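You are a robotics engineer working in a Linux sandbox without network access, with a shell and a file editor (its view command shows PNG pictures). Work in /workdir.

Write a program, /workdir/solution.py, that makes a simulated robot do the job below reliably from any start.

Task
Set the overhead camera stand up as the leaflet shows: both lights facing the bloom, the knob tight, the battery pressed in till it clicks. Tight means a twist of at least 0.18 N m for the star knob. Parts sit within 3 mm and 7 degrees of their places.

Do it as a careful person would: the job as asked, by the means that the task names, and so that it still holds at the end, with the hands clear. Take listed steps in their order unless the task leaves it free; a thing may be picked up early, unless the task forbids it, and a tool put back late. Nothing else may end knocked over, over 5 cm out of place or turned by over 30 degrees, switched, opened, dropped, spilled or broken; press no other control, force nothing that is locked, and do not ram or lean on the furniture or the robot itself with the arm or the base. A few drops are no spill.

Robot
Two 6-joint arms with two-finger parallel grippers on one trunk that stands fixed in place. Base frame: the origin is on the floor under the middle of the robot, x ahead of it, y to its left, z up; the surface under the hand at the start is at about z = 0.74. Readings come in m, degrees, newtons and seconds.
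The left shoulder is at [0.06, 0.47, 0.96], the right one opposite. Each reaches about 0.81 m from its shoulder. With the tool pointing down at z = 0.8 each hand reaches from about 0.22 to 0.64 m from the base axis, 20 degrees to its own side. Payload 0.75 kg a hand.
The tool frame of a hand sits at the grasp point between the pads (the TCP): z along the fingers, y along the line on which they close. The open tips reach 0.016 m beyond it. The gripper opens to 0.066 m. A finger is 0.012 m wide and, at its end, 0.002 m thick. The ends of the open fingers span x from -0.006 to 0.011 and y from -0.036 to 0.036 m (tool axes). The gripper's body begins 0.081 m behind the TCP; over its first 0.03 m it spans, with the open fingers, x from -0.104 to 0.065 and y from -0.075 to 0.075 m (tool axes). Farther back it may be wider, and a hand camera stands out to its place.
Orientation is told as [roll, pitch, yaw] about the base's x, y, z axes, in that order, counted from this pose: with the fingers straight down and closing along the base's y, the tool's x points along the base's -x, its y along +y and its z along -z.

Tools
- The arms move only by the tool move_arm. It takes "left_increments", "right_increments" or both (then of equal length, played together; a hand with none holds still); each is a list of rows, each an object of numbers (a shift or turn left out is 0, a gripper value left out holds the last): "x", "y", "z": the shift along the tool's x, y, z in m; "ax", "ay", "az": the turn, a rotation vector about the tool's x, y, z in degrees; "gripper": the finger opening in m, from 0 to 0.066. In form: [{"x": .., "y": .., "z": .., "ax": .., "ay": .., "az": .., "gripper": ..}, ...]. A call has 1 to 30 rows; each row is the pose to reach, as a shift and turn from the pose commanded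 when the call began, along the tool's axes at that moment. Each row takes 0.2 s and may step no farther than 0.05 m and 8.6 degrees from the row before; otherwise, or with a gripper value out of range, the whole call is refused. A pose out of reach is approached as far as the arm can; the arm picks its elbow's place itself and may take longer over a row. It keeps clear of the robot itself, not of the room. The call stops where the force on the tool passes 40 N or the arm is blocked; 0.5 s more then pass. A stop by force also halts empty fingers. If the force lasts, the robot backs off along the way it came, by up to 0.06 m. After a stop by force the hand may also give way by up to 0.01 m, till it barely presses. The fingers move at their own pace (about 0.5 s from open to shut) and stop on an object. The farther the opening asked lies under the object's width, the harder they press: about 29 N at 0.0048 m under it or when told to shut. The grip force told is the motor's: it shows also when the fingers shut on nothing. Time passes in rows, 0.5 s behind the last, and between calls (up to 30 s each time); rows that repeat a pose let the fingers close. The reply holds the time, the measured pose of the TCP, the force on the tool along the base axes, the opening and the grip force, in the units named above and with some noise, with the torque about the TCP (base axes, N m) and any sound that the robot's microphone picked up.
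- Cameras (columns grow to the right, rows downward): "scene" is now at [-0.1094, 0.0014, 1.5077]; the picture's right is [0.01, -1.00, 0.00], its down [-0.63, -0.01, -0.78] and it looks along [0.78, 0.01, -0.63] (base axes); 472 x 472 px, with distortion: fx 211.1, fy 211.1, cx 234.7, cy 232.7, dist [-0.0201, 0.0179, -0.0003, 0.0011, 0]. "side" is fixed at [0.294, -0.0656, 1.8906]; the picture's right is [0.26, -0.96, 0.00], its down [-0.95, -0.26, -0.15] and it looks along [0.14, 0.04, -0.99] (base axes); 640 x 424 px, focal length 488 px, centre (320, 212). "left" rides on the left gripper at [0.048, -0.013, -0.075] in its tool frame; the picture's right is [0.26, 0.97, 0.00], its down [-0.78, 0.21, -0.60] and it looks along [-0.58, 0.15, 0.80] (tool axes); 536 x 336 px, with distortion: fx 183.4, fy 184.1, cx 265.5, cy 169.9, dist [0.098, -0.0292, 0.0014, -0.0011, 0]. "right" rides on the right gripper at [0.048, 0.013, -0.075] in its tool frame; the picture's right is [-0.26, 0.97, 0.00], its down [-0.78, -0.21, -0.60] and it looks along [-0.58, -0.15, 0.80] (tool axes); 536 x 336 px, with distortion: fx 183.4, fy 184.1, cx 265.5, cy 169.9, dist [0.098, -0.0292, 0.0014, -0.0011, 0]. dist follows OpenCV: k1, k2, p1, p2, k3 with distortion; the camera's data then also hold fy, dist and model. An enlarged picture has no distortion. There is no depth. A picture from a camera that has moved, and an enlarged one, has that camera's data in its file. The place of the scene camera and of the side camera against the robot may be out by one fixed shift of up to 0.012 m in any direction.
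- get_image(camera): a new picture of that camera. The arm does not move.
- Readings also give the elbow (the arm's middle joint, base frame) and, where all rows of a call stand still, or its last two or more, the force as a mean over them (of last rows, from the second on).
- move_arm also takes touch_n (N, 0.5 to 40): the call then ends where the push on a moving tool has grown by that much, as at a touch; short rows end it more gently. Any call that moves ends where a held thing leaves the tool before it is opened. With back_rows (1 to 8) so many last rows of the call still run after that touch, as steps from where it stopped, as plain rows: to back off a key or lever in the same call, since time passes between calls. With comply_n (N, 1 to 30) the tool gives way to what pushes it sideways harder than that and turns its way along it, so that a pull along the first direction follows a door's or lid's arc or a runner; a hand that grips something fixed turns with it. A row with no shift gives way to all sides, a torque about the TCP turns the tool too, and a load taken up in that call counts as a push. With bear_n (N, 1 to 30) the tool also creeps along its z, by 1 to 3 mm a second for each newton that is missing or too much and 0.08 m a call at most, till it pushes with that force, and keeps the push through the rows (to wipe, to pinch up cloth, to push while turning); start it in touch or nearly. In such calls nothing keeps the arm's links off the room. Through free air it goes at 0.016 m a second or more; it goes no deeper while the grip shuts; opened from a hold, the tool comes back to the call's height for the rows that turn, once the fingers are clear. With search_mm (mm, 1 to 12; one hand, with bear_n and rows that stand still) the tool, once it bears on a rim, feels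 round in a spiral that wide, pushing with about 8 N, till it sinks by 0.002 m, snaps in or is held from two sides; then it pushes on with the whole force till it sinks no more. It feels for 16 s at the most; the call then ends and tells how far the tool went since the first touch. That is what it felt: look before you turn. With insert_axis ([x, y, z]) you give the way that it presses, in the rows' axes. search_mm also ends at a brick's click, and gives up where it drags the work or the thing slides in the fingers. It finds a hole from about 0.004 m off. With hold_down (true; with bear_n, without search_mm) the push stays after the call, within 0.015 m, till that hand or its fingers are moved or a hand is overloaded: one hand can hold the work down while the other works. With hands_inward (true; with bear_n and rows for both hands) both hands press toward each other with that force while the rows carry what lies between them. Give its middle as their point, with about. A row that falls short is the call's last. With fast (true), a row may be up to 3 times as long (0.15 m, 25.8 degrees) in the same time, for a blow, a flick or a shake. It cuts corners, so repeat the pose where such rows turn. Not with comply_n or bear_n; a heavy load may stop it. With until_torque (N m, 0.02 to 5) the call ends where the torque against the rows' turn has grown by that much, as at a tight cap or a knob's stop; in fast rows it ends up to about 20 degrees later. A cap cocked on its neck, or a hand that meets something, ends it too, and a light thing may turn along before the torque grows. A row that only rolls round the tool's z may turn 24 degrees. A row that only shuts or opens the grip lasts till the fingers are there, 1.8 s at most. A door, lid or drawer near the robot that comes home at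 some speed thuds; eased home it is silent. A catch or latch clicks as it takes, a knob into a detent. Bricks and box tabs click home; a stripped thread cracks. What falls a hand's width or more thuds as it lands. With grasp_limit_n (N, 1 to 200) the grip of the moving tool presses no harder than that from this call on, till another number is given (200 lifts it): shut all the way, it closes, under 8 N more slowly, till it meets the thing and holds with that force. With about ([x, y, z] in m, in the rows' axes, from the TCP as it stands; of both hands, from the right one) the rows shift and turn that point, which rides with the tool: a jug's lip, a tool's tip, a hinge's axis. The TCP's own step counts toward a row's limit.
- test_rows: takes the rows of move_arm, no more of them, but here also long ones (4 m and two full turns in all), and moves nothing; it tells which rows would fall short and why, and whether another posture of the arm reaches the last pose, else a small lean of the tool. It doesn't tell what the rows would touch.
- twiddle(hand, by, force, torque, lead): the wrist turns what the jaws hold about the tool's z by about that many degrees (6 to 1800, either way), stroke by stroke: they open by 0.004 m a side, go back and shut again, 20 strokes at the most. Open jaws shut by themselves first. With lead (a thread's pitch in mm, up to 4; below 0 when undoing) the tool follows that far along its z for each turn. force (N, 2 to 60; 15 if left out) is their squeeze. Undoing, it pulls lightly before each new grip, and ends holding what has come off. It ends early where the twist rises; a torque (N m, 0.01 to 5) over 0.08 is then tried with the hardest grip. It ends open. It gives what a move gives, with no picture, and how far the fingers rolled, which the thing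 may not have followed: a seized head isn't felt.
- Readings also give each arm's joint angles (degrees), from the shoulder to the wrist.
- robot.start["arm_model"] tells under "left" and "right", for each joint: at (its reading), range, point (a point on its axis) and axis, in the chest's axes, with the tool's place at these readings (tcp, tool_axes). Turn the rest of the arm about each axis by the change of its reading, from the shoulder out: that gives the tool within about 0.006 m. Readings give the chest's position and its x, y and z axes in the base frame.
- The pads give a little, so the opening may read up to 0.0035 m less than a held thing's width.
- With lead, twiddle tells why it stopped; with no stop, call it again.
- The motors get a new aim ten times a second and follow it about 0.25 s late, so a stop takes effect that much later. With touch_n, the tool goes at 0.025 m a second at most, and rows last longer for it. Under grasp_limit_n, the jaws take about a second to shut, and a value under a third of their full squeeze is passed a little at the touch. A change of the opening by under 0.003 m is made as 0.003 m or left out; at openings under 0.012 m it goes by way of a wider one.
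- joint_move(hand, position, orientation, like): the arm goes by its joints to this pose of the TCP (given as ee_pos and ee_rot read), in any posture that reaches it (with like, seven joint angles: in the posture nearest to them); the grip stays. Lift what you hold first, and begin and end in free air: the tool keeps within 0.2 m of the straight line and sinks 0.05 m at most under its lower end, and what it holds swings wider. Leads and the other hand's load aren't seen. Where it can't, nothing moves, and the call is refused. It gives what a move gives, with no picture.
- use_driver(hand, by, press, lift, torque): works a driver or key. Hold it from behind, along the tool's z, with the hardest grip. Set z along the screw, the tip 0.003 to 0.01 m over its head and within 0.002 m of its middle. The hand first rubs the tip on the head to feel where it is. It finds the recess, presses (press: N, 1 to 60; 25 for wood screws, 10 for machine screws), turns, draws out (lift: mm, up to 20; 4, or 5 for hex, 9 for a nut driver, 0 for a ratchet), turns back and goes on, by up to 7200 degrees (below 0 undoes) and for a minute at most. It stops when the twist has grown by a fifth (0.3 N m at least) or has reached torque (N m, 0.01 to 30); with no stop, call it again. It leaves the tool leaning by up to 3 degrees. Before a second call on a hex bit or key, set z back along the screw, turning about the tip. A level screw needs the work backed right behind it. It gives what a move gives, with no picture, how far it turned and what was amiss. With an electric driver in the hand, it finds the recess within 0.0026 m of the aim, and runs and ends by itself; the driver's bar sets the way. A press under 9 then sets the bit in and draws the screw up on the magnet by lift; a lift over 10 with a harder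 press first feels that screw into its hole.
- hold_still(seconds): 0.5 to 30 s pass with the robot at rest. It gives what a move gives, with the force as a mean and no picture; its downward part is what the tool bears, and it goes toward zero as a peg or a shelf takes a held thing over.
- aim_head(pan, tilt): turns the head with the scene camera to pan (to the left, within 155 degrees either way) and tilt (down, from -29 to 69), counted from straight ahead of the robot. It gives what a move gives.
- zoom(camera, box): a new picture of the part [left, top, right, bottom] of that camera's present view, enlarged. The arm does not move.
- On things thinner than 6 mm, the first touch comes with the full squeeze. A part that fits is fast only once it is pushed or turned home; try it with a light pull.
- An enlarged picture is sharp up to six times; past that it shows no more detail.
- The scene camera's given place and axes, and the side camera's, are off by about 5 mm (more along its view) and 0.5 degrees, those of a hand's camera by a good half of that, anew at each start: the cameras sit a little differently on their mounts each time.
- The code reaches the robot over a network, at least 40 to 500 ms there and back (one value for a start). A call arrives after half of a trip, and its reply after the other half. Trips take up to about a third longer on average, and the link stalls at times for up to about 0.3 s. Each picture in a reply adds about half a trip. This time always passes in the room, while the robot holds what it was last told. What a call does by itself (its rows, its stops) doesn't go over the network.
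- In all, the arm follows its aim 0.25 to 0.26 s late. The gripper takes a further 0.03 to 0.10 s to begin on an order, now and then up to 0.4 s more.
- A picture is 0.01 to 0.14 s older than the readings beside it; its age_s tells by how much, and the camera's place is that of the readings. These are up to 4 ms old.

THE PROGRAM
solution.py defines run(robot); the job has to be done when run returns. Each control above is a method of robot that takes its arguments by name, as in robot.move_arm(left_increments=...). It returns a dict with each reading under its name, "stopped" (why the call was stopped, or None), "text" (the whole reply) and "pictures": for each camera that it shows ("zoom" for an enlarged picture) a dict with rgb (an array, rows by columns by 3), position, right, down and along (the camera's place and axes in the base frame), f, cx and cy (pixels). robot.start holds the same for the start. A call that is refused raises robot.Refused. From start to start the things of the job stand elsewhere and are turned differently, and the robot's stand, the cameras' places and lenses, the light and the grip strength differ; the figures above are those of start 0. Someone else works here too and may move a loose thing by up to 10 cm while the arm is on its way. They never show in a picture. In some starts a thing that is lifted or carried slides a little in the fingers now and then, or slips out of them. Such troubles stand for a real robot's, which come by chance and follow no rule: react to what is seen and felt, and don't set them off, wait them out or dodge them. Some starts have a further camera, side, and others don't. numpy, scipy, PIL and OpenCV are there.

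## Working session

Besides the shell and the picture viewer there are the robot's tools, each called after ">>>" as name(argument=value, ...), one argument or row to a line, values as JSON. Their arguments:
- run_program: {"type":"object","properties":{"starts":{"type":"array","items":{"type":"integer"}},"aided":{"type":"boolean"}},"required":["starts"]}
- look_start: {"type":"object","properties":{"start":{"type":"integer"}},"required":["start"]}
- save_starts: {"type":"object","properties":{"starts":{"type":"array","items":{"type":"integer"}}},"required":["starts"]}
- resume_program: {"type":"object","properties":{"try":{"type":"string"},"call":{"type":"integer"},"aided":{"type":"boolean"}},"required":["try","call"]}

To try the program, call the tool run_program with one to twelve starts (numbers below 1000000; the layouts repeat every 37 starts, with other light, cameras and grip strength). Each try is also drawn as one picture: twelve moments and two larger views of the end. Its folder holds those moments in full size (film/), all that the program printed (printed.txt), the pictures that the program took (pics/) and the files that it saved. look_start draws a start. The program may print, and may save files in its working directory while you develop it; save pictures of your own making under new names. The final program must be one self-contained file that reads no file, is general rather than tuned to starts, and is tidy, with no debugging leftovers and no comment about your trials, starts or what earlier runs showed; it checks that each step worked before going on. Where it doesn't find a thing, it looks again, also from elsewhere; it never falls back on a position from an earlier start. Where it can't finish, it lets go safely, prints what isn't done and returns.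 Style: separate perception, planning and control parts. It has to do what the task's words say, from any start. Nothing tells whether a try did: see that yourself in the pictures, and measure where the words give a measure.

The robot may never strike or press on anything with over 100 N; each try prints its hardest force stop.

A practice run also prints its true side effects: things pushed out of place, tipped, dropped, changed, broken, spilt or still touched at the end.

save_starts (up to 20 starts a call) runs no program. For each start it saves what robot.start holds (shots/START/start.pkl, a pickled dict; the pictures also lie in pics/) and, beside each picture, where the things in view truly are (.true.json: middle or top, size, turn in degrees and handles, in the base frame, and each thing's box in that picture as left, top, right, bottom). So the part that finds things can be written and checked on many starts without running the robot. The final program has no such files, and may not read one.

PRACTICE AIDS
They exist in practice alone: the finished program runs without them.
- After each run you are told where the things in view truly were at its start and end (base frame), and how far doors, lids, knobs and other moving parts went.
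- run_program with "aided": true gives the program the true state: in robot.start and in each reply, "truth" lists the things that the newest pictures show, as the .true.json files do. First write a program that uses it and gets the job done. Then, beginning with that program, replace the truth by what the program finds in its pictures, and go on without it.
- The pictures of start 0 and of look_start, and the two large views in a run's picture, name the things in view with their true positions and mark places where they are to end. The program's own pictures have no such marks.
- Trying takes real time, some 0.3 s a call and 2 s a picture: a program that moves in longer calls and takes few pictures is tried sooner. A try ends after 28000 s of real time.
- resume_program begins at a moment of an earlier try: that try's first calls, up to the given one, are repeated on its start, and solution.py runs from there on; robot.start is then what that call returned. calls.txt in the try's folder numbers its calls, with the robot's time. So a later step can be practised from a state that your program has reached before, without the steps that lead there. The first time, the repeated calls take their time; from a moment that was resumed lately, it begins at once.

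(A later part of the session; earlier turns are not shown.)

```bash
cd /workdir; cat src/j_skills.py src/h_control.py
```

```text
# ======================================================================================================================
# Control: the things a pair of hands can do
# ======================================================================================================================

class Worker:
    """Looks, picks, puts down, fits, screws, presses and slides. A skill that goes wrong raises a Setback."""

    def __init__(self, robot):
        self.arms = {hand: Arm(robot, hand) for hand in HANDS}
        self.bench = Bench()
        self.room = Room(self.bench, self.arms)
        self.eyes = Eyes(robot, self.arms, self.bench)

    # ---- getting about and looking

    def go(self, arm, goal):
        """Takes an arm to joint angles, or its tool to a pose, by a free route."""
        q = goal if goal.ndim == 1 else arm.chain.solve(goal, 5 * DEG)
        if q is None:
            raise Setback(f'the {arm.hand} hand cannot reach its goal')
        route, partner = self.room.route(arm, q), self.partner(arm)
        if route is None and not partner.load and (retreat := self.room.route(partner, partner.rest)) is not None:
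            partner.glide(retreat)
            route = self.room.route(arm, q)
        if route is None:
            raise Setback(f'the {arm.hand} arm finds no free way')
        arm.glide(route, 0.7 if arm.load else 1)

    def peer(self, arm, *arguments, **options):
        """Takes a hand to a lookout, and says whether there was one."""
        route = self.room.lookout(arm, *arguments, **options)
        if route is not None:
            arm.glide(route)
        return route is not None

    def park(self, *arms):
        for arm in arms or sorted(self.arms.values(), key=lambda arm: -arm.pose[2, 3]):
            if np.abs(arm.q - arm.rest).max() > 8 * DEG:
                self.go(arm, arm.rest)
            if not arm.load and arm.opening < OPEN:
                arm.grip(OPEN)

    def withdraw(self, arm):
        """Draws a hand that is close to anything straight back or, if it holds a part, straight up."""
        if clearance(arm.bodies(), self.room.obstacles(arm)) < 0.02:
            arm.relax()
            if not arm.load and 3 * MM < arm.gap > arm.opening + 1 * MM:
                arm.grip(arm.gap + 10 * MM)
            arm.retreat((arm.load.kind.entry + 15 * MM) * EZ if arm.load else -0.04 * arm.pose[:3, 2])

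    def partner(self, arm):
        return self.arms[other_hand(arm.hand)]

    def nearest_arm(self, point):
        return min(self.arms.values(), key=lambda arm: norm(point - arm.chain.shoulder))

    def calibrate(self):
        """Looks at the slabs from many sides, to learn where the hands and the cameras truly are; says if that worked."""
        calibration = Calibration({hand: arm.chain for hand, arm in self.arms.items()}, self.bench)
        for slab in self.bench.slabs.values():
            self.eyes.sight_slab(calibration, 'scene', slab)
        for arm in self.arms.values():
            board = min((self.bench[name] for name in BOARDS), key=lambda slab: norm(slab.middle - arm.chain.shoulder))
            visited = [arm.q]

            def taste(angles, sights):
                novelty = np.min([norm((angles - q) * (1, 1, 1, 1, 1.5, 0.6), axis=1) for q in visited], axis=0)
                return 6 * ramp(sights[:, 2], 0.72, 0.4) - 1.5 * np.minimum(novelty, 1.6) + 0.6 * norm((angles - arm.q) * TRAVEL, axis=1)

            for i, slab in enumerate([self.bench['base']] * 3 + [board] * 6 + [self.bench['base']] * 4):
                if self.peer(arm, slab.middle[None], 0.26 if i < 4 else 0.22, taste, but=[slab]):
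                    visited.append(arm.q)
                    self.eyes.sight_slab(calibration, arm.hand, slab)
            self.park(arm)
        return all(calibration.agreeing(hand) >= 8 for hand in HANDS)

    def sides(self, part, count, steepness):
        """Takes the nearer hand round a part, and at each stop gives the camera to use."""
        arm, sights = self.nearest_arm(part.middle), []
        self.park(self.partner(arm))

        def taste(angles, ways):
            alike = np.max([ways @ sight for sight in sights] or [0 * ways[:, 0]], axis=0)
            return 3 * np.abs(ways[:, 2] - steepness) + 4 * ramp(alike, 0.55, 1) + 1.5 * norm((angles - arm.q) * TRAVEL, axis=1)

        for _ in range(count):
            arm.opening = OPEN
            close = self.peer(arm, apply(part.pose, part.shape.skin[::40]), 0.09 + 0.7 * part.shape.radius, taste, but=[part])
            if close:
                sights.append(unit(arm.chain.camera(arm.q)[:3, 3] - part.middle))
            yield arm.hand if close else 'scene'

    def examine(self, part):
        """Looks at a part and at the loose parts next to it from three sides, to find just how they lie."""
        near = [other for other in self.bench.neighbours(part, part.pose, Shape.NEAR) if not other.examined]
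        views = {thing: [] for thing in [*near, part]}
        for camera in self.sides(part, 3, 0.75):
            for thing, seen in views.items():
                seen.append(self.eyes.look(camera, thing.middle, 2 * thing.shape.radius + 0.05, 0.4))
        for thing, seen in views.items():
            fit, merit = find_part(seen, thing, self.bench, thing.middle)
            if merit > 0.3 and norm(apply(fit.pose, thing.shape.middle) - thing.middle) < 0.035:
                thing.pose, thing.examined = fit.pose, True
            elif thing is part:
                part.mirages, part.pose = (*part.mirages, part.middle), None
                raise Setback(f'the {part.name} is not where it was')

    def hunt(self, part):
        """Searches the table for a part with the hands' cameras, patch by patch."""
        for y, x in itertools.product((0, -0.25, -0.5, 0.25, 0.5), (0.36, 0.6)):
            point = np.array([x, y, TABLE])
            arm = self.nearest_arm(point)
            self.park(self.partner(arm))
            if self.peer(arm, point[None], 0.2, lambda angles, ways: -4 * ways[:, 2] + norm((angles - arm.q) * TRAVEL, axis=1)):
                fit, merit = find_part([self.eyes.look(arm.hand, point, 0.32)], part, self.bench, point, 0.22)
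                if merit > 0.3:
                    part.pose = fit.pose
                    return
        raise Setback(f'the {part.name} is nowhere to be seen')

    # ---- picking and putting down

    def take_hold(self, arm, thing, grip, opening):
        """Brings the open fingers round a thing, watching it on the way, and shuts them."""
        self.park(self.partner(arm))
        arm.opening = opening
        self.go(arm, backed(thing.pose @ grip.tool, APPROACH))
        for distance in (18 * MM, 0):
            if not self.eyes.watch(arm, thing):
                raise Setback(f'the {thing.name} is not where it was')
            arm.straight(backed(thing.pose @ grip.tool, distance), pace=8 * MM if distance else 4 * MM)
        arm.settle(thing.pose @ grip.tool, FINGERTIP, 1 * MM, 3)
        arm.grip(0, thing.kind.squeeze)
        if not 0.88 * grip.width - 2 * MM < arm.gap < grip.width + (6 if thing.shape.ragged else 2.5) * MM:
            self.let_go(arm, opening)
            raise Setback(f'the fingers did not close on the {thing.name} as they should')

    def let_go(self, arm, opening):
        arm.relax()
        arm.carry(None)
        arm.grip(opening)
        arm.retreat((5 * MM - APPROACH) * arm.pose[:3, 2])

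    def pick(self, part, move):
        arm, part.pose = move.arm, move.start
        self.take_hold(arm, part, move.grip, move.opening)
        part.pose, part.examined, width = arm.pose @ inv(move.grip.tool), False, arm.gap
        arm.carry(part)
        arm.straight(moved(arm.pose, (part.kind.entry + LIFT) * EZ), pace=5 * MM)
        if arm.gap < width - 4 * MM or not self.eyes.measure_load(arm):
            raise Setback(f'the {part.name} did not come along')

    def put_down(self, move):
        arm, part = move.arm, move.arm.load
        self.go(arm, moved(move.end, LIFT * EZ) @ inv(arm.held))
        self.eyes.measure_load(arm)
        arm.straight(moved(move.end, 4 * MM * EZ) @ inv(arm.held), pace=5 * MM)
        arm.straight(moved(move.end, -1.5 * MM * EZ) @ inv(arm.held), pace=2 * MM, learn=False)
        self.let_go(arm, move.end_opening)
        part.pose = move.end

    # ---- fitting

    def post_observer(self, arm, step, tool, sights):
        """Brings the other hand's camera to where it sees the joint from a new side; gives the cameras to use."""
        observer, kind = self.partner(arm), step.kind
        mouth = step.mouth + 3 * MM * EZ
        angles = arm.chain.solve_all(np.array([tool, backed(tool, APPROACH), moved(tool, kind.entry * EZ)]), 8 * DEG)
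        keep_off = [body for q in angles if not np.isnan(q[0]) for body in arm.chain.bodies(q, OPEN)]
        if kind.screwed:
            keep_off += [(hand_with(OPEN), tool @ frame(rz(turn))) for turn in np.arange(12) * np.pi / 6]
        last = sights[-1] if sights else arm.chain.camera(arm.q)[:3, 3] - mouth

        def taste(angles, ways):
            alike = np.abs(unit(ways * (1, 1, 0)) @ unit(last * (1, 1, 0)))
            alike = 6 * ramp(alike, 0.5, 1) if sights else 1.2 * alike
            return 3 * np.abs(ways[:, 2] - 0.35) + alike + 0.7 * norm((angles - observer.q) * TRAVEL, axis=1)

        points = mouth + np.array([EX, EY, -EX, -EY, EZ]) * 6 * MM
        if not self.peer(observer, points, 0.16 if kind.screwed else 0.12, taste, keep_off, [arm.load]):
            self.park(observer)
            return [arm.hand, 'scene']
        sights.append(observer.chain.camera(observer.q)[:3, 3] - mouth)
        return [arm.hand, observer.hand, 'scene']

    def fit(self, step, move):
        """Lines the held part up over its place by sight, eases it in, pushes it home, lets go and sees that it is there."""
        arm, part, kind, sights, cameras = move.arm, move.arm.load, step.kind, [], []
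        down, loose = -step.target[:3, 2], part.shape.ragged

        def tool(height, aside=np.zeros(3)):
            return moved(kind.like(step.target, move.end), height * step.target[:3, 2] + aside) @ inv(arm.held)

        def foot():
            return apply(arm.held, np.array(kind.foot))

        def look(span=0.1):
            return self.eyes.joint_views(step, part, cameras, arm.hand, span)

        def look_anew():
            cameras[:] = self.post_observer(arm, step, tool(0), sights)
            return look()

        def measure(views, first=False):
            if not self.eyes.measure_joint(step, part, views, first):
                raise Setback(f'the {part.name} or its place does not show')

        self.go(arm, tool(kind.entry + LIFT))
        measure(look_anew() + look(0.24)[:-1] + (look_anew()[1:] if loose else []), first=True)
        for attempt in range(10):
            arm.straight(tool(kind.entry + 6 * MM), pace=5 * MM, learn=attempt == 0)
            measure(look() + (look_anew()[1:] if loose or attempt % 3 == 2 else []))
            aside = step.target[:3, :3] @ rz(2.4 * attempt)[:, 0] * 0.35 * MM * np.sqrt(max(attempt - 2, 0))
            for _ in range(3):
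                arm.straight(tool(kind.entry + 3.5 * MM, aside), pace=2 * MM, learn=False)
                arm.settle(tool(kind.entry + 3.5 * MM, aside), foot(), 0.5 * MM)
                arm.straight(tool(kind.entry + (0.5 if loose else -3) * MM, aside), pace=1 * MM, learn=False)
                if norm(step.miss(moved(part.pose, -aside))[:2]) < 1.2 * MM or step.entered(part.pose):
                    break
            if loose:
                arm.straight(tool(kind.entry - 3 * MM, aside), pace=1 * MM, learn=False)
            arm.push(tool(kind.entry - 4 * MM, aside), foot(), kind.push * down, stir=not loose)
            measure(look())
            if step.entered(part.pose):
                break
            arm.relax()
            arm.retreat(-down * max(kind.entry + 5 * MM - step.miss(part.pose)[2], 0))
        else:
            raise Setback(f'the {part.name} does not go in')
        part.pose = moved(part.pose, -step.target[:3, :2] @ step.miss(part.pose)[:2])
        arm.carry(part)
        depth, clicks = 6 * MM * kind.screwed, arm.clicks
        arm.straight(tool(depth - 1 * MM), pace=2 * MM, learn=False)
        for force in np.arange(6, 28, 3) if kind.clicks else kind.push * np.array([0.6, 1.2]):
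            if arm.clicks > clicks or not kind.clicks and step.miss(part.pose)[2] < depth + 0.5 * MM:
                break
            arm.push(tool(depth), foot(), force * down, stir=not kind.clicks or force > 16)
        if kind.screwed:
            arm.relax()
            arm.roll(160 * DEG - arm.q[5], 15 * DEG, bear_n=5)
        step.assign(part)
        self.let_go(arm, move.end_opening)
        part.pose = kind.like(part.pose, step.target)
        if kind.clicks and arm.clicks > clicks:
            part.pose = step.target
        elif not self.seated(step, look()):
            raise Setback(f'the {part.name} is not in its place')

    def seated(self, step, views):
        return self.eyes.measure_joint(step, step.part, views) and step.seats(step.part.pose)

    def inspect(self, step):
        """Looks at a part on the stand from three sides, and says whether it is in its place."""
        views = [self.eyes.joint_views(step, step.part, [camera], span=0.13)[0] for camera in self.sides(step.part, 3, 0.45)]
        views[0].doubt = 0
        return self.seated(step, views)

    def screw(self, step):
        """Turns the knob down stroke by stroke, and then tightens it."""
        arm, knob, tip, opening = self.nearest_arm(step.part.middle), step.part, FINGERTIP * EZ, 0.046
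        height = np.clip(step.miss(knob.pose)[2], 0, 7 * MM)

        def tool(above):
            """The tool on the knob's axis, rolled as it is now."""
            axes = swing(arm.pose[:3, 2], -step.target[:3, 2]) @ arm.pose[:3, :3]
            return frame(axes, apply(step.target, (above + 15 * MM) * EZ) - axes @ tip)

        self.park(self.partner(arm))
        arm.opening = opening
        self.go(arm, tool(height + 0.03))
        arm.roll(-60 * DEG * int((arm.q[5] + 170 * DEG) / (60 * DEG)), 23 * DEG)
        for _ in range(14):
            arm.straight(tool(height), pace=3 * MM)
            arm.settle(tool(height), tip, 0.8 * MM, 3)
            arm.grip(0, 12)
            if arm.gap < 0.026:
                break
            stopped = arm.roll(min(300 * DEG, 150 * DEG - arm.q[5]), 15 * DEG, until_torque=0.12)
            if stopped and height < 2.5 * MM and self.tighten(arm):
                self.let_go(arm, opening)
                return
            height = max(height - 0.85 * MM, 0)
            arm.grip(opening)
            arm.roll(-60 * DEG * int((arm.q[5] + 170 * DEG) / (60 * DEG)), 23 * DEG)
        self.let_go(arm, opening)
        raise Setback('the knob does not get tight')

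    @staticmethod
    def tighten(arm):
        arm.grip(0)
        for _ in range(14):
            arm.roll(1.5 * DEG, 0.6 * DEG)
            if abs(arm.torque @ arm.pose[:3, 2]) > 0.36:
                return True
        return False

    # ---- sliding the base

    def drag_base(self, arm, grip, goal):
        """Drags the base by a socket, pulling that upward to take some weight off the table."""
        base = self.bench['base']
        self.take_hold(arm, base, grip, grip.width + 16 * MM)
        tools = drag_path(base.pose, goal, grip, 22)[0]
        arm.straight(moved(tools[1], 18 * MM * EZ), pace=3 * MM, learn=False)
        arm.trace(moved(tools[2:], 18 * MM * EZ), learn=False)
        arm.straight(goal @ grip.tool, pace=3 * MM, learn=False)
        self.bench.shift(base, goal)
        self.let_go(arm, grip.width + 22 * MM)


# ======================================================================================================================
# Control: moving the soft, sticky arms accurately
# ======================================================================================================================

ROW_SHIFT, ROW_TURN, ROWS = 0.045, 7.5 * DEG, 30
STIFFNESS = np.array([150, 280, 420, 50, 160, 10])    # of the joints, in N m a radian


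class Arm:
    """Drives one arm along joint paths. Each joint trails its command by its friction; the commands allow for that."""

    def __init__(self, robot, hand):
        self.robot, self.hand = robot, hand
        self.chain = Chain(robot.start, hand)
        self.load = self.held = None    # the part in the fingers, and its pose in the tool's frame
        self.opening, self.grip_limit = OPEN, 200
        self.trim, self.clicks = np.zeros((2, 6)), 0
        self._read(robot.start)
        self.aim = self.q
        self.sync()

    @property
    def pose(self):
        return self.chain.tool(self.q)

    @property
    def rest(self):
        """The joint angles at which the arm is out of everything's way."""
        return self.chain.solve(frame(DOWNWARD, [0.25, 1.12 * self.chain.shoulder[1], 1.15]))

    def bodies(self, q=None, gap=None):
        """The hand, the forearm and the load as (shape, pose) pairs, as they are now or at other joint angles."""
        bodies = self.chain.bodies(self.q if q is None else q, self.gap if gap is None else gap)
        return bodies + [(self.load.shape, bodies[0][1] @ self.held)] if self.load else bodies

    def carry(self, part):
        """Notes that a part, at the pose it has now, moves with the hand; None if nothing does."""
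        self.load, self.held = part, part and inv(self.pose) @ part.pose

    def locate(self, q, told):
        """Takes the arm's place from rough joint angles and the tool's pose as the robot tells it."""
        self.q = self.chain.sharpened(q, told)
        if self.load:
            self.load.pose = self.pose @ self.held

    def _read(self, reply):
        axes = Rotation.from_euler('xyz', reply[f'{self.hand}_ee_rot'], degrees=True).as_matrix() @ DOWNWARD
        angles = np.delete(reply[f'{self.hand}_joint angles'], 2) * DEG * self.chain.signs
        self.locate(angles, frame(axes, reply[f'{self.hand}_ee_pos']))
        self.gap, self.torque = reply[f'{self.hand}_finger_gap'], np.array(reply[f'{self.hand}_torque'])
        self.clicks += any(line.startswith('heard') and ('snap' in line or 'click' in line) for line in reply['text'].splitlines())

    def _lags(self, q):
        """Where the joints come to rest against their commands after rising (row 0) and after falling (row 1)."""
        reach = norm((self.chain.links(q)[1] - self.chain.shoulder)[:2])
        return np.array([[-0.16, 1.43 * reach - 0.41, -0.05, -0.2, -0.18, -0.22],
                         [0.15, 4.96 * reach + 0.16, 0.77, 0.24, 0.24, 0.22]]) * DEG + self.trim

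    def _call(self, steps, **options):
        """Makes one call with rows given as poses in the commanded tool frame; gives why it was stopped, if it was."""
        rows = [dict(zip(('x', 'y', 'z', 'ax', 'ay', 'az', 'gripper'), np.r_[step[:3, 3], rotvec(step) / DEG, self.opening].tolist()))
                for step in steps]
        return self._move(rows, **options)

    def _move(self, rows, **options):
        try:
            reply = self.robot.move_arm(**{f'{self.hand}_increments': rows}, **options)
        except self.robot.Refused as refusal:
            self.sync()
            raise Setback(f'a move of the {self.hand} arm was refused') from refusal
        self._read(reply)
        if reply['stopped'] or 'bear_n' in options:
            self.aim = self.q
            self.sync()
        if reply['stopped'] and not options:
            raise Setback(f'the {self.hand} arm {reply["stopped"]}')
        return reply['stopped']

    def _send(self, aims, **options):
        """Sends joint commands as rows, with rows put in wherever a step would be too long; says if all were done."""
        commands, last = [], self.aim
        for aim in aims:
            step = offset(self.chain.told(last), self.chain.told(aim))
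            pieces = int(max(norm(step[:3]) / ROW_SHIFT, norm(step[3:]) / ROW_TURN)) + 1
            commands += [last + (aim - last) * (i + 1) / pieces for i in range(pieces)]
            last = aim
        for first in range(0, len(commands), ROWS):
            batch, back = commands[first:first + ROWS], inv(self.chain.told(self.aim))
            self.aim = batch[-1]
            if self._call([back @ self.chain.told(aim) for aim in batch], **options):
                return False
        return True

    def sync(self):
        """Gives the arm a known command, which holds it where it is without pressing on anything."""
        aim = self.q - self._lags(self.q).mean(0)
        pose = self.chain.told(aim)
        turns = Rotation.from_matrix(pose[:3, :3] @ DOWNWARD).as_euler('xyz', degrees=True)
        try:
            self._read(self.robot.joint_move(hand=self.hand, position=pose[:3, 3].tolist(), orientation=turns.tolist(),
                                             like=np.insert(aim * self.chain.signs / DEG, 2, 0).tolist()))
            self.aim = aim
        except self.robot.Refused:
            pass

    def relax(self):
        """Takes back whatever push the command holds."""
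        self._send([self.q - self._lags(self.q).mean(0)] * 2)

    def follow(self, path, learn=True, **options):
        """Goes through the joint angles of the path, one row each, and says whether it got through unstopped."""
        aims, aim, last, before, sense = [], self.aim, self.q, self.q, np.zeros(6)
        for q in path:
            moving = np.abs(q - last) > 0.03 * DEG
            sense = np.where(moving, np.sign(q - last), sense)
            aim = np.where(moving, q - np.where(sense > 0, *self._lags(q)), aim)
            last = np.where(moving, q, last)
            aims.append(aim)
        if not self._send(aims + aims[-1:], **options):
            return False
        for j in np.flatnonzero(sense) if learn else ():
            stuck = abs(self.q[j] - before[j]) < 0.03 * DEG
            self.trim[int(sense[j] < 0), j] += np.clip((self.q[j] - last[j]) * (1 if stuck else 0.5), -0.3 * DEG, 0.3 * DEG)
        return True

    def glide(self, corners, speed=1.0):
        """Moves along straight joint-space legs through the corners, easing in and out."""
        corners = np.array([self.q] + list(corners))
        fine = np.vstack([np.linspace(a, b, 12, endpoint=False) for a, b in zip(corners, corners[1:])] + [corners[-1:]])
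        poses = [self.chain.told(q) for q in fine]
        steps = [offset(a, b) for a, b in zip(poses, poses[1:])]
        costs = [max(norm(s[:3]) / 0.036, norm(s[3:]) / (6 * DEG), np.abs(dq).max() / (8 * DEG)) + 1e-6
                 for s, dq in zip(steps, np.diff(fine, axis=0))]
        along = np.r_[0, np.cumsum(costs)] / speed
        count = int(along[-1]) + 3
        weights = np.minimum(np.minimum(np.arange(1, count + 1), np.arange(count, 0, -1)), 3)
        marks = np.cumsum(weights) / weights.sum() * along[-1]
        self.follow(np.stack([np.interp(marks, along, fine[:, j]) for j in range(6)], 1))

    def trace(self, poses, **options):
        """Moves the tool through the poses, one row each."""
        path = self.chain.solve_all(np.array(poses), 8 * DEG)
        if not np.abs(np.diff(np.vstack([self.q, path]), axis=0)).max() < 25 * DEG:
            raise Setback(f'the {self.hand} hand cannot reach its goal')
        return self.follow(path, **options)

    def straight(self, pose, pace=0.01, **options):
        """Moves the tool to a pose along a straight line, by about pace a row."""
        step = offset(self.pose, pose)
        count = int(max(norm(step[:3]) / pace, norm(step[3:]) / (3 * DEG))) + 1
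        return self.trace([nudged(self.pose, step * (i + 1) / count) for i in range(count)], **options)

    def retreat(self, shift):
        """Shifts the tool along a straight line, leaning it as little as the joints' ranges ask."""
        leans = np.vstack([0 * EZ, *(directions(20) * lean * DEG for lean in (4, 8, 14, 22))])
        goals = np.array([nudged(self.pose, np.r_[shift, lean]) for lean in leans])
        near = np.abs(self.chain.solve_all(goals, 4 * DEG) - self.q).max(1) < 40 * DEG
        self.straight(goals[near.argmax()], pace=6 * MM, learn=False)

    def settle(self, pose, point, within, tries=8):
        """Corrects the arm till a point that rides with the tool is at its place; its height matters less."""
        for _ in range(tries):
            error = (apply(pose, point) - apply(self.pose, point)) * (1, 1, 0.5)
            if norm(error) < within and norm(offset(self.pose, pose)[3:]) < 0.7 * DEG:
                break
            self.straight(pose, pace=3 * MM)

    def roll(self, turn, pace, **options):
        """Turns the tool about its own axis; gives why that was stopped, if it was."""
        count = int(abs(turn) / pace) + 1
        self.aim = self.aim + turn * np.eye(6)[5]
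        return self._move([{'az': turn / DEG * (i + 1) / count} for i in range(count)], **options)

    def push(self, pose, point, force, stir=True):
        """Presses toward a pose with a force through a point that rides with the tool. Each joint is commanded as far beyond
        its place as its stiffness asks, so the tool does not tilt. The light joints may stir it round meanwhile."""
        q = self.chain.solve(pose, 8 * DEG)
        if q is None:
            raise Setback(f'the {self.hand} hand cannot reach its goal')
        torques, lags = self.chain.jacobian(q).T @ np.r_[force, np.cross(pose[:3, :3] @ point, force)], self._lags(q)
        aim = q + torques / STIFFNESS - lags.mean(0) + np.diff(lags, axis=0)[0] / 2 * np.clip(torques / 0.5, -1, 1)
        swirl = [np.array([0.5 * np.cos(turn), 0, 0, 0.8 * np.cos(turn), 0.6 * np.sin(turn), 0]) * DEG * np.sin(turn / 6)
                 for turn in np.arange(1, 24 * stir) * np.pi / 4]
        self._send([self.aim + (aim - self.aim) * share for share in (0.25, 0.5, 0.75)] + [aim + step for step in swirl] + [aim] * 2)

    def grip(self, opening, limit=200):
        """Opens or shuts the fingers, pressing with the limit at most."""
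        self.opening = float(np.clip(opening, 0, OPEN))
        options = {} if limit == self.grip_limit else {'grasp_limit_n': limit}
        self.grip_limit = limit
        self._send([self.aim] * (3 if limit == 200 else 8), **options)
```

```bash
cd /workdir; cat src/g_planning.py
```

```text
# ======================================================================================================================
# Planning: free space, routes and lookouts
# ======================================================================================================================

def block(xs, ys, zs):
    return Shape(400).lofted([(z, xs, ys) for z in zs]).finish(10), np.eye(4)


TABLE_TOP = block((150, 1200), (-1000, 1000), (600, TABLE / MM))
PLATFORM = block((-400, 188), (-620, 620), (775, 835))
PEDESTAL = Shape(30).cylinder(200, (830, 1050), 'dark').finish(40)
WALL = block((-400, 1200), (-200, 10), (600, 1600))[0]
LOOK_TURNS = np.array([swing(EZ, way) @ rz(roll) for way in directions(240) if way[2] < -0.15 for roll in np.arange(12) * np.pi / 6])
TRAVEL = np.array([0.5, 0.5, 0.4, 0.2, 0.25, 0.15])     # about how many metres a radian of each joint moves the hand


class Room:
    """Finds where an arm can be and how it gets there without touching anything."""

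    MARGIN = 25 * MM

    def __init__(self, bench, arms):
        self.bench, self.arms, self.random = bench, arms, np.random.default_rng(0)

    def fixtures(self):
        fixtures = [TABLE_TOP, PLATFORM] + [(PEDESTAL, frame(p=arm.chain.shoulder * (1, 1, 0))) for arm in self.arms.values()]
        if self.bench.wall is not None:
            fixtures.append((WALL, frame(p=self.bench.wall * EY)))
        return fixtures + ([(self.bench.leaflet, np.eye(4))] if self.bench.leaflet else [])

    def obstacles(self, arm, but=()):
        other = self.arms[other_hand(arm.hand)]
        return self.fixtures() + self.bench.bodies([arm.load, *but]) + other.chain.bodies(other.q, other.gap)

    def route(self, arm, goal):
        """The corners of a path in joint space to the goal, or None. Near its ends it may pass as close to things as they do."""
        obstacles = self.obstacles(arm)
        gap = functools.partial(self._gap, arm, obstacles)
        ends = [(arm.chain.tool(q), gap(q)) for q in (arm.q, goal)]

        def free(a, b):
            count = int(np.abs(b - a) @ TRAVEL / 0.03) + 2
            for i in self.random.permutation(count):
                q = a + (b - a) * (i + 1) / count
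                needs = [room - 3 * MM + 0.12 * norm(offset(pose, arm.chain.tool(q)) * (1, 1, 1, 0.1, 0.1, 0.1)) for pose, room in ends]
                if not arm.chain.allows(q, 8 * DEG) or gap(q) < min(self.MARGIN, *needs):
                    return False
            return True

        nodes, known = np.array([arm.q, goal]), {}
        for extra in self._waypoints(arm, goal):
            nodes = np.vstack([nodes, *(q for q in extra if q is not None and free(q, q))])
            while True:
                lengths = norm((nodes[:, None] - nodes) * TRAVEL, axis=2) + 0.05
                for leg, passable in known.items():
                    lengths[leg] = lengths[leg[::-1]] = lengths[leg] * passable
                following = dijkstra(lengths, indices=1, return_predecessors=True)[1]
                if following[0] < 0:
                    break
                path = [0]
                while path[-1] != 1:
                    leg = tuple(sorted((path[-1], following[path[-1]])))
                    if leg not in known:
                        known[leg] = free(*nodes[list(leg)])
                    if not known[leg]:
                        break
                    path.append(following[path[-1]])
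                else:
                    return nodes[path[1:]]
        return None

    @staticmethod
    def _gap(arm, obstacles, q):
        return clearance(arm.bodies(q, max(arm.gap, arm.opening)), obstacles)

    def _waypoints(self, arm, goal):
        """Ever wilder sets of joint angles for a route to go by."""
        yield []
        chain, lift = arm.chain, np.eye(6)[1] * DEG
        ends = [chain.tool(q) for q in (arm.q, goal)]
        yield ([arm.rest] + [q - raised * lift for q in (arm.q, goal) for raised in (7, 15, 28, 45)]
               + [chain.solve(pose) for end in ends for pose in (backed(end, 0.04), backed(end, 0.09), moved(end, 0.07 * EZ))])
        for scatter in (8, 15, 30):
            blends = arm.q + np.clip(self.random.uniform(-0.4, 1.4, (14, 1)), 0, 1) * (goal - arm.q)
            yield blends - self.random.uniform(0, 50, (14, 1)) * lift + self.random.normal(0, scatter * DEG, (14, 6))

    def lookout(self, arm, points, distance, taste, keep_off=(), but=()):
        """A route to where the hand's camera sees the points, or None. Taste rates joint angles and sight lines."""
        middle = points.mean(0)
        poses = frames(LOOK_TURNS, middle - LOOK_TURNS @ (0.008, 0, distance))
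        angles, eyes = arm.chain.solve_all(poses), (poses @ arm.chain.mount)[:, :3, 3]
        costs = np.nan_to_num(arm.chain.strain(angles) + taste(angles, unit(eyes - middle)), nan=np.inf, posinf=np.inf)
        obstacles, screens = self.obstacles(arm) + list(keep_off), self.obstacles(arm, but)[1:]
        for _ in range(3):
            best = (np.inf, None)
            for i in np.argsort(costs):
                if costs[i] >= best[0]:
                    break
                if self._gap(arm, obstacles, angles[i]) > 20 * MM:
                    best = min(best, (costs[i] + 3 * hidden_by(screens, eyes[i], points).mean(), i), key=lambda entry: entry[0])
                else:
                    costs[i] = np.inf
            if best[1] is None:
                break
            route = self.route(arm, angles[best[1]])
            if route is not None:
                return route
            costs[norm((angles - angles[best[1]]) * TRAVEL, axis=1) < 0.2] = np.inf
        return None


# ======================================================================================================================
# Planning: how to grip a part, and where to put it down and grip it anew if one grip will not do
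# ======================================================================================================================

APPROACH, LIFT = 50 * MM, 25 * MM
NOWHERE = np.zeros((0, 3))
ABOUT_HAND = hand_with(0.03).corners


@dataclass
class Grip:
    tool: np.ndarray            # in the part's frame
    width: float
    cost: float = 0.0


@functools.cache
def grips_of(kind):
    """All the grips that the pinches of a kind of part allow."""
    grips = []
    for pinch in kind.pinches:
        first = EY if pinch.axis[2] else -EZ
        for turn, depth, across in itertools.product(np.arange(48) * np.pi / 24, pinch.depths, (pinch.axis, -pinch.axis)):
            along = rot(turn * pinch.axis) @ first
            pad = FINGERTIP * (not kind.screwed, 1, 1) - depth * MM * EZ
            tool = frame(np.stack([np.cross(across, along), across, along], 1), np.array(pinch.point) * MM) @ frame(p=-pad)
            if clearance([(hand_with((pinch.width + 3) * MM), tool)], [(kind.shape, np.eye(4))]) > 0.3 * MM:
                grips.append(Grip(tool, pinch.width * MM, pinch.cost + 0.5 * (depth < pinch.depths[0])))
    return grips


@dataclass
class Move:
    """One carry of a part: the arm and its grip, and the part's pose and the fingers' opening at either end."""
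    arm: 'Arm'
    grip: Grip
    start: np.ndarray
    opening: float
    end: np.ndarray
    end_opening: float
    last: bool
    cost: float


class Transfer:
    """Plans the carries that bring a part to a goal or, without one, to any free spot. Its stations are poses of the part;
    a link joins a station to an arm and a grip. Links are checked for room only when a plan would use them."""

    CARRY = 3.0

    def __init__(self, room, part, goal=None, keep_off=NOWHERE, ignore=(), shun=()):
        self.room, self.part, self.kind, self.goal, self.keep_off = room, part, part.kind, goal, keep_off
        self.arms, self.twins, self.grips = list(room.arms.values()), part.kind.twins(24), list(grips_of(part.kind))
        self.obstacles = room.fixtures() + room.bench.bodies([part, *ignore])
        self.holder = next((arm for arm in self.arms if arm.load is part), None)
        if self.holder:
            self.grips.append(Grip(inv(self.holder.held), self.holder.gap))
        self.tools = self.twins[:, None] @ np.array([grip.tool for grip in self.grips])
        self.stations, self.links, self.families, self.openings = [], np.zeros((0, 4), int), np.zeros(0, int), {}
        self.costs, self.surcharges = np.zeros((2, 0))
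        if self.holder:
            self._link(0, [[0, self.arms.index(self.holder), 0, len(self.grips) - 1]], [0])
            self.stations.append(part.pose)
            self.openings[0] = 0
        else:
            height = room.bench.heights(part.shape, part.pose[None])[0]
            self._add([moved(self.kind.levelled(part.pose), -height * (abs(height) < 4 * MM) * EZ)])
        for hand, tool in shun:
            alike = np.einsum('nij,ij->n', self._tool(*self.links.T)[:, :3, 1:3], tool[:3, 1:3]) > 1.95
            self.costs += alike * (self.links[:, 1] == HANDS.index(hand))
        if goal is not None:
            self._add([goal])

    def plan(self):
        """The first carry of the best plan, or None."""
        move = self._search(2 * self.CARRY + 1) if self.goal is not None else None
        if move is None:
            for poses in self._resting_poses():
                self._add(poses)
            move = self._search(30)
        return move

    def _tool(self, station, arm, twin, grip):
        return np.asarray(self.stations)[station] @ self.tools[twin, grip]

    def _add(self, poses):
        """Adds stations that differ only by a level shift and turn, with all their links that are within reach."""
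        final = self.goal is not None and len(self.stations) == 1
        lowest = (poses[0] @ self.tools)[..., 2, :] @ np.c_[ABOUT_HAND, np.ones(len(ABOUT_HAND))].T
        usable = lowest.min(-1) > TABLE
        if final and self.kind.screwed:
            usable &= (self.tools[..., 2, 2] < -0.997) & (np.array([grip.width for grip in self.grips]) > 27 * MM)
        twins, grips = np.nonzero(usable)
        station, twin, grip = np.repeat(np.arange(len(poses)), len(twins)), np.tile(twins, len(poses)), np.tile(grips, len(poses))
        tools = np.asarray(poses)[station] @ self.tools[twin, grip]
        costs = 0.5 * np.array([entry.cost for entry in self.grips])[grip] + 1.2 * (1 + tools[:, 2, 2])
        if self.stations and not final:
            costs += 20 * (apply(poses[0], self.kind.shape.middle)[2] - TABLE)
        for i, arm in enumerate(self.arms):
            angles = arm.chain.solve_all(tools)
            strain = arm.chain.strain(angles)
            if final and self.kind.screwed:
                strain[~((angles[:, 5] < -95 * DEG) & (angles[:, 2] > 35 * DEG))] = np.inf
            links = np.c_[station + len(self.stations), np.full(len(tools), i), twin, grip]
            self._link(len(self.stations), links[strain < 9], (costs + strain)[strain < 9])
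        self.stations += list(poses)

    def _link(self, group, links, costs):
        """Adds links. Those of one arm and grip to a group of stations are a family, and are likely to be cramped alike."""
        families = np.dot(links, (0, 1, 2, 2 * len(self.twins))) + group * 2 * len(self.twins) * len(self.grips)
        self.links, self.families = np.vstack([self.links, links]), np.r_[self.families, families]
        self.costs, self.surcharges = np.r_[self.costs, costs], np.r_[self.surcharges, np.zeros(len(links))]

    def _resting_poses(self):
        """For each way of lying and each height of the ground, poses of the part at some free spots."""
        bench, shape = self.room.bench, self.kind.shape
        taken = cKDTree(np.vstack([bench.clutter([self.part]), self.keep_off[:, :2]]))
        grid = np.array(list(itertools.product(np.arange(0.24, 0.66, 0.015), np.arange(-0.6, 0.6, 0.015), [TABLE])))
        merit = np.minimum(np.minimum(taken.query(grid[:, :2])[0], bench.inside(grid) - 0.02), shape.radius + 0.035)
        merit -= 0.04 * np.abs(np.min([norm((grid - arm.chain.shoulder)[:, :2], axis=1) for arm in self.arms], axis=0) - 0.42)
        merit -= 0.02 * norm(grid - self.part.middle, axis=1)
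        spots = []
        while len(spots) < 16 and merit.max() > 0:
            spots.append(grid[merit.argmax()])
            merit[norm(grid - spots[-1], axis=1) < 0.09] = 0
        spots = np.reshape(spots, (-1, 3))
        for rest, ground in itertools.product(self.kind.rests, np.unique(bench.ground(spots))):
            lying = swing(rest, EZ)
            turns = np.arange(1 if abs(rest[2]) > 0.99 and not self.kind.folds else 12) * np.pi / 6
            rise = EZ * (ground - TABLE - ((shape.corners - shape.middle) @ lying[2]).min())
            poses = np.array([frame(rz(turn) @ lying, spot + rise) @ frame(p=-shape.middle)
                              for spot in spots[bench.ground(spots) == ground] for turn in turns])
            poses = poses[taken.query(apply_all(poses, shape.outline)[..., :2])[0].min(1) > 10 * MM]
            if len(poses):
                yield poses

    def _search(self, limit):
        count = len(self.grips)
        station, holds = self.links[:, 0], self.links[:, 1] * count + self.links[:, 3]
        for _ in range(1500):
            costs, remaining = self.costs + self.surcharges, np.full(len(self.stations), np.inf)
            remaining[slice(1, None) if self.goal is None else 1] = 0
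            for _ in range(1 if self.goal is None or len(self.stations) == 2 else 4):
                puts, holding = costs + np.where(station > 0, remaining[station], np.inf), np.full(2 * count, np.inf)
                np.minimum.at(holding, holds, puts)
                picks = costs + holding[holds] + self.CARRY
                np.minimum.at(remaining, station, picks)
            if not remaining[0] < limit:
                return None
            chain, here = [], 0
            while remaining[here] > 0:
                pick = np.where(station == here, picks, np.inf).argmin()
                chain += [pick, np.where(holds == holds[pick], puts, np.inf).argmin()]
                here = station[chain[-1]]
            if all(self._check(link) for link in chain):
                (_, arm, twin, grip), (end, _, end_twin, _) = self.links[chain[:2]]
                return Move(self.arms[arm], self.grips[grip], self.stations[0] @ self.twins[twin], self.openings[chain[0]],
                            self.stations[end] @ self.twins[end_twin], self.openings[chain[1]], len(chain) == 2, remaining[0])
        return None

    def _check(self, link):
        """Charges a link and its family for how cramped the hand is as it comes and goes; says if that was expected."""
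        if link in self.openings:
            return True
        station, arm, _, grip = self.links[link]
        chain, tool, width = self.arms[arm].chain, self._tool(*self.links[link]), self.grips[grip].width
        part, lift = self.stations[station], self.kind.entry + LIFT
        angles = chain.solve_all(np.array([tool, backed(tool, 0.02), backed(tool, APPROACH), moved(tool, lift / 2 * EZ), moved(tool, lift * EZ)]))
        cost, self.openings[link] = np.inf, 0
        if np.ptp(angles, axis=0).max() < 50 * DEG and all(clearance(chain.bodies(q, width), self.obstacles) > 0 for q in angles[3:]):
            for spare, price in ((14 * MM, 0), (8 * MM, 0.2)):
                opening, least = min(width + spare, OPEN), Shape.NEAR
                for q in angles[:3]:
                    if least > 0:
                        least = min(least, clearance(chain.bodies(q, opening), self.obstacles + [(self.kind.shape, part)]))
                if least > 0.3 * MM and price + ramp(least, 4 * MM, 0) < cost:
                    cost, self.openings[link] = price + ramp(least, 4 * MM, 0), opening
                if cost < 0.2:
                    break
        expected, family = self.surcharges[link], self.families == self.families[link]
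        family[list(self.openings)] = False
        self.surcharges[family], self.surcharges[link] = min(cost, expected + 1), cost
        return cost < expected + 0.1


# ======================================================================================================================
# Planning: sliding the base to where both arms can work on it from above
# ======================================================================================================================

PLATE = KINDS['base'].shape.solids[0].corners.max(0)[:2]


def plate_distance(poses, points):
    """How far the nearest of the points is from the base's plate at each of the poses."""
    local = (points[None, :, :2] - poses[:, None, :2, 3]) @ poses[:, :2, :2]
    return (np.abs(local) - PLATE).max(2).min(1)


def footprints(things):
    return thinned(np.vstack([apply(thing.pose, thing.shape.cloud) for thing in things]) * (1, 1, 0), 0.012)


def awkwardness(poses, room):
    """How ill the base would stand at each of the poses: about 1 for each 2 cm that a place on it is too far away."""
    cost = 0
    for hand, place, reach in (('left', (0, 65), 0.53), ('left', (0, 121), 0.55), ('left', (0, -40), 0.6),
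                               ('right', (0, -40), 0.54), ('right', (96, -40), 0.55), ('right', (-96, -40), 0.55)):
        points = apply_all(poses, np.array([[*place, 0]]) * MM)[:, 0]
        excess = np.maximum(norm((points - room.arms[hand].chain.shoulder)[:, :2], axis=1) - reach, 0.26 - points[:, 0])
        cost = cost + (np.maximum(excess, 0) / 0.02) ** 2
    overhang = room.bench.front - 0.01 - apply_all(poses, KINDS['base'].shape.corners)[..., 0].min(1)
    return cost + (np.maximum(overhang, 0) / 0.015) ** 2


def plan_slide(room, fixed, slack):
    """Poses for the base to go through to a handy place, keeping off the fixed things, if that gains more than the slack."""
    base = room.bench['base']
    axes = (np.arange(-20, 21) * 0.01, np.arange(-16, 17) * 0.01, np.arange(36) * np.pi / 18)
    middle = np.round((np.array([0.46, 0]) - base.pose[:2, 3]) / 0.01).astype(int)
    x, y, turn = (a.ravel() for a in np.meshgrid(*axes, indexing='ij'))
    poses = frames(Rotation.from_rotvec(np.outer(turn + heading(base.pose), EZ)).as_matrix(),
                   base.pose[:3, 3] + np.c_[x + middle[0] * 0.01, y + middle[1] * 0.01, 0 * x])
    points = footprints(fixed)
    gaps = np.concatenate([plate_distance(chunk, points) for chunk in np.array_split(poses, 100)])
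    tolls = 1 + 4 * ramp(gaps, 0.035, 0) ** 2 + 40 * ramp(gaps, 0.008, -0.01) + 40 * (poses[:, 0, 3] < room.bench.front + 0.09)
    index, edges = np.arange(len(poses)).reshape([len(axis) for axis in axes]), []
    for step in itertools.product((-1, 0, 1), repeat=3):
        ahead = np.roll(index, step, (0, 1, 2)).ravel()
        near = (np.abs(x - x[ahead]) < 0.02) & (np.abs(y - y[ahead]) < 0.02)
        edges.append((index.ravel()[near], ahead[near], 0.02 * norm(np.multiply(step, (1, 1, 2))) * tolls[ahead[near]]))
    rows, columns, lengths = map(np.concatenate, zip(*edges))
    start = (norm(poses[:, :2, 3] - base.pose[:2, 3], axis=1) + turn).argmin()
    distances, previous = dijkstra(sparse.csr_matrix((lengths, (rows, columns))), indices=start, return_predecessors=True)
    costs = awkwardness(poses, room) + 2 * ramp(gaps, 0.04, 0) ** 2
    path = [(costs + 0.3 * distances).argmin()]
    if costs[start] < costs[path[0]] + slack:
        return poses[[start]]
    while path[-1] != start:
        path.append(previous[path[-1]])
    return poses[path[::-1]]


def drag_path(start, goal, grip, count):
    """The tool's poses as it drags the base, and how far it turns ahead of it because the torque prises the fingers apart."""
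    step, gyration, tools, leads = offset(start, goal), 0.135, [start @ grip.tool], []
    for i in range(count):
        pose = nudged(start, step * i / (count - 1))
        socket = apply(pose @ grip.tool, FINGERTIP)
        moment = gyration ** 2 * step[5] - np.cross(socket - pose[:3, 3], step[:3])[2]
        leads.append(9 * DEG * moment / gyration / norm([step[0], step[1], gyration * step[5]]))
        tools.append(frame(rz(leads[-1]), socket) @ moved(pose @ grip.tool, -socket))
    return np.array(tools), np.abs(leads).max()


def plan_drag(room, path, fixed):
    """An arm, its grip on one of the base's sockets, and a pose on the path to which that grip can take the base straight."""
    base, points = room.bench['base'], footprints(fixed)
    riding = [base, *room.bench.riders(base)]
    around, aboard = room.fixtures() + room.bench.bodies(riding), [(thing.shape, thing.pose) for thing in riding]
    grips = grips_of(base.kind)
    for count in range(len(path), 1, -1):
        step = offset(base.pose, path[count - 1])
        poses = np.array([nudged(base.pose, step * part) for part in np.linspace(0, 1, 7)])
        tight = plate_distance(poses, points).min() < min(plate_distance(path[:count], points).min() - 4 * MM, 0.02)
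        if count > 2 and (norm(step[:3]) > 0.15 or abs(step[5]) > 52 * DEG or tight):
            continue
        choices = []
        for arm, grip in itertools.product(room.arms.values(), grips):
            tools, lead = drag_path(base.pose, poses[-1], grip, 7)
            angles = arm.chain.solve_all(np.array([backed(tools[0], APPROACH), *tools, backed(tools[-1], APPROACH)]))
            if np.abs(np.diff(angles, axis=0)).max() < 40 * DEG:
                slip = np.abs(np.cross(EZ, tools[4, :3, 1]) @ (tools[-1, :3, 3] - tools[0, :3, 3])) * (5 + 40 * lead)
                choices.append((arm.chain.strain(angles).max() + grip.cost + 2 * (1 + tools[0, 2, 2]) + slip, arm, grip, angles))
        for _, arm, grip, angles in sorted(choices, key=lambda choice: choice[0]):
            hands = [arm.chain.bodies(q, grip.width + 16 * MM) for q in angles]
            if clearance(hands[0] + hands[1], aboard) > 2 * MM and all(clearance(hand, around) > 6 * MM for hand in hands):
                return arm, grip, path[count - 1]
    raise Setback('neither hand can take hold of the base')
```

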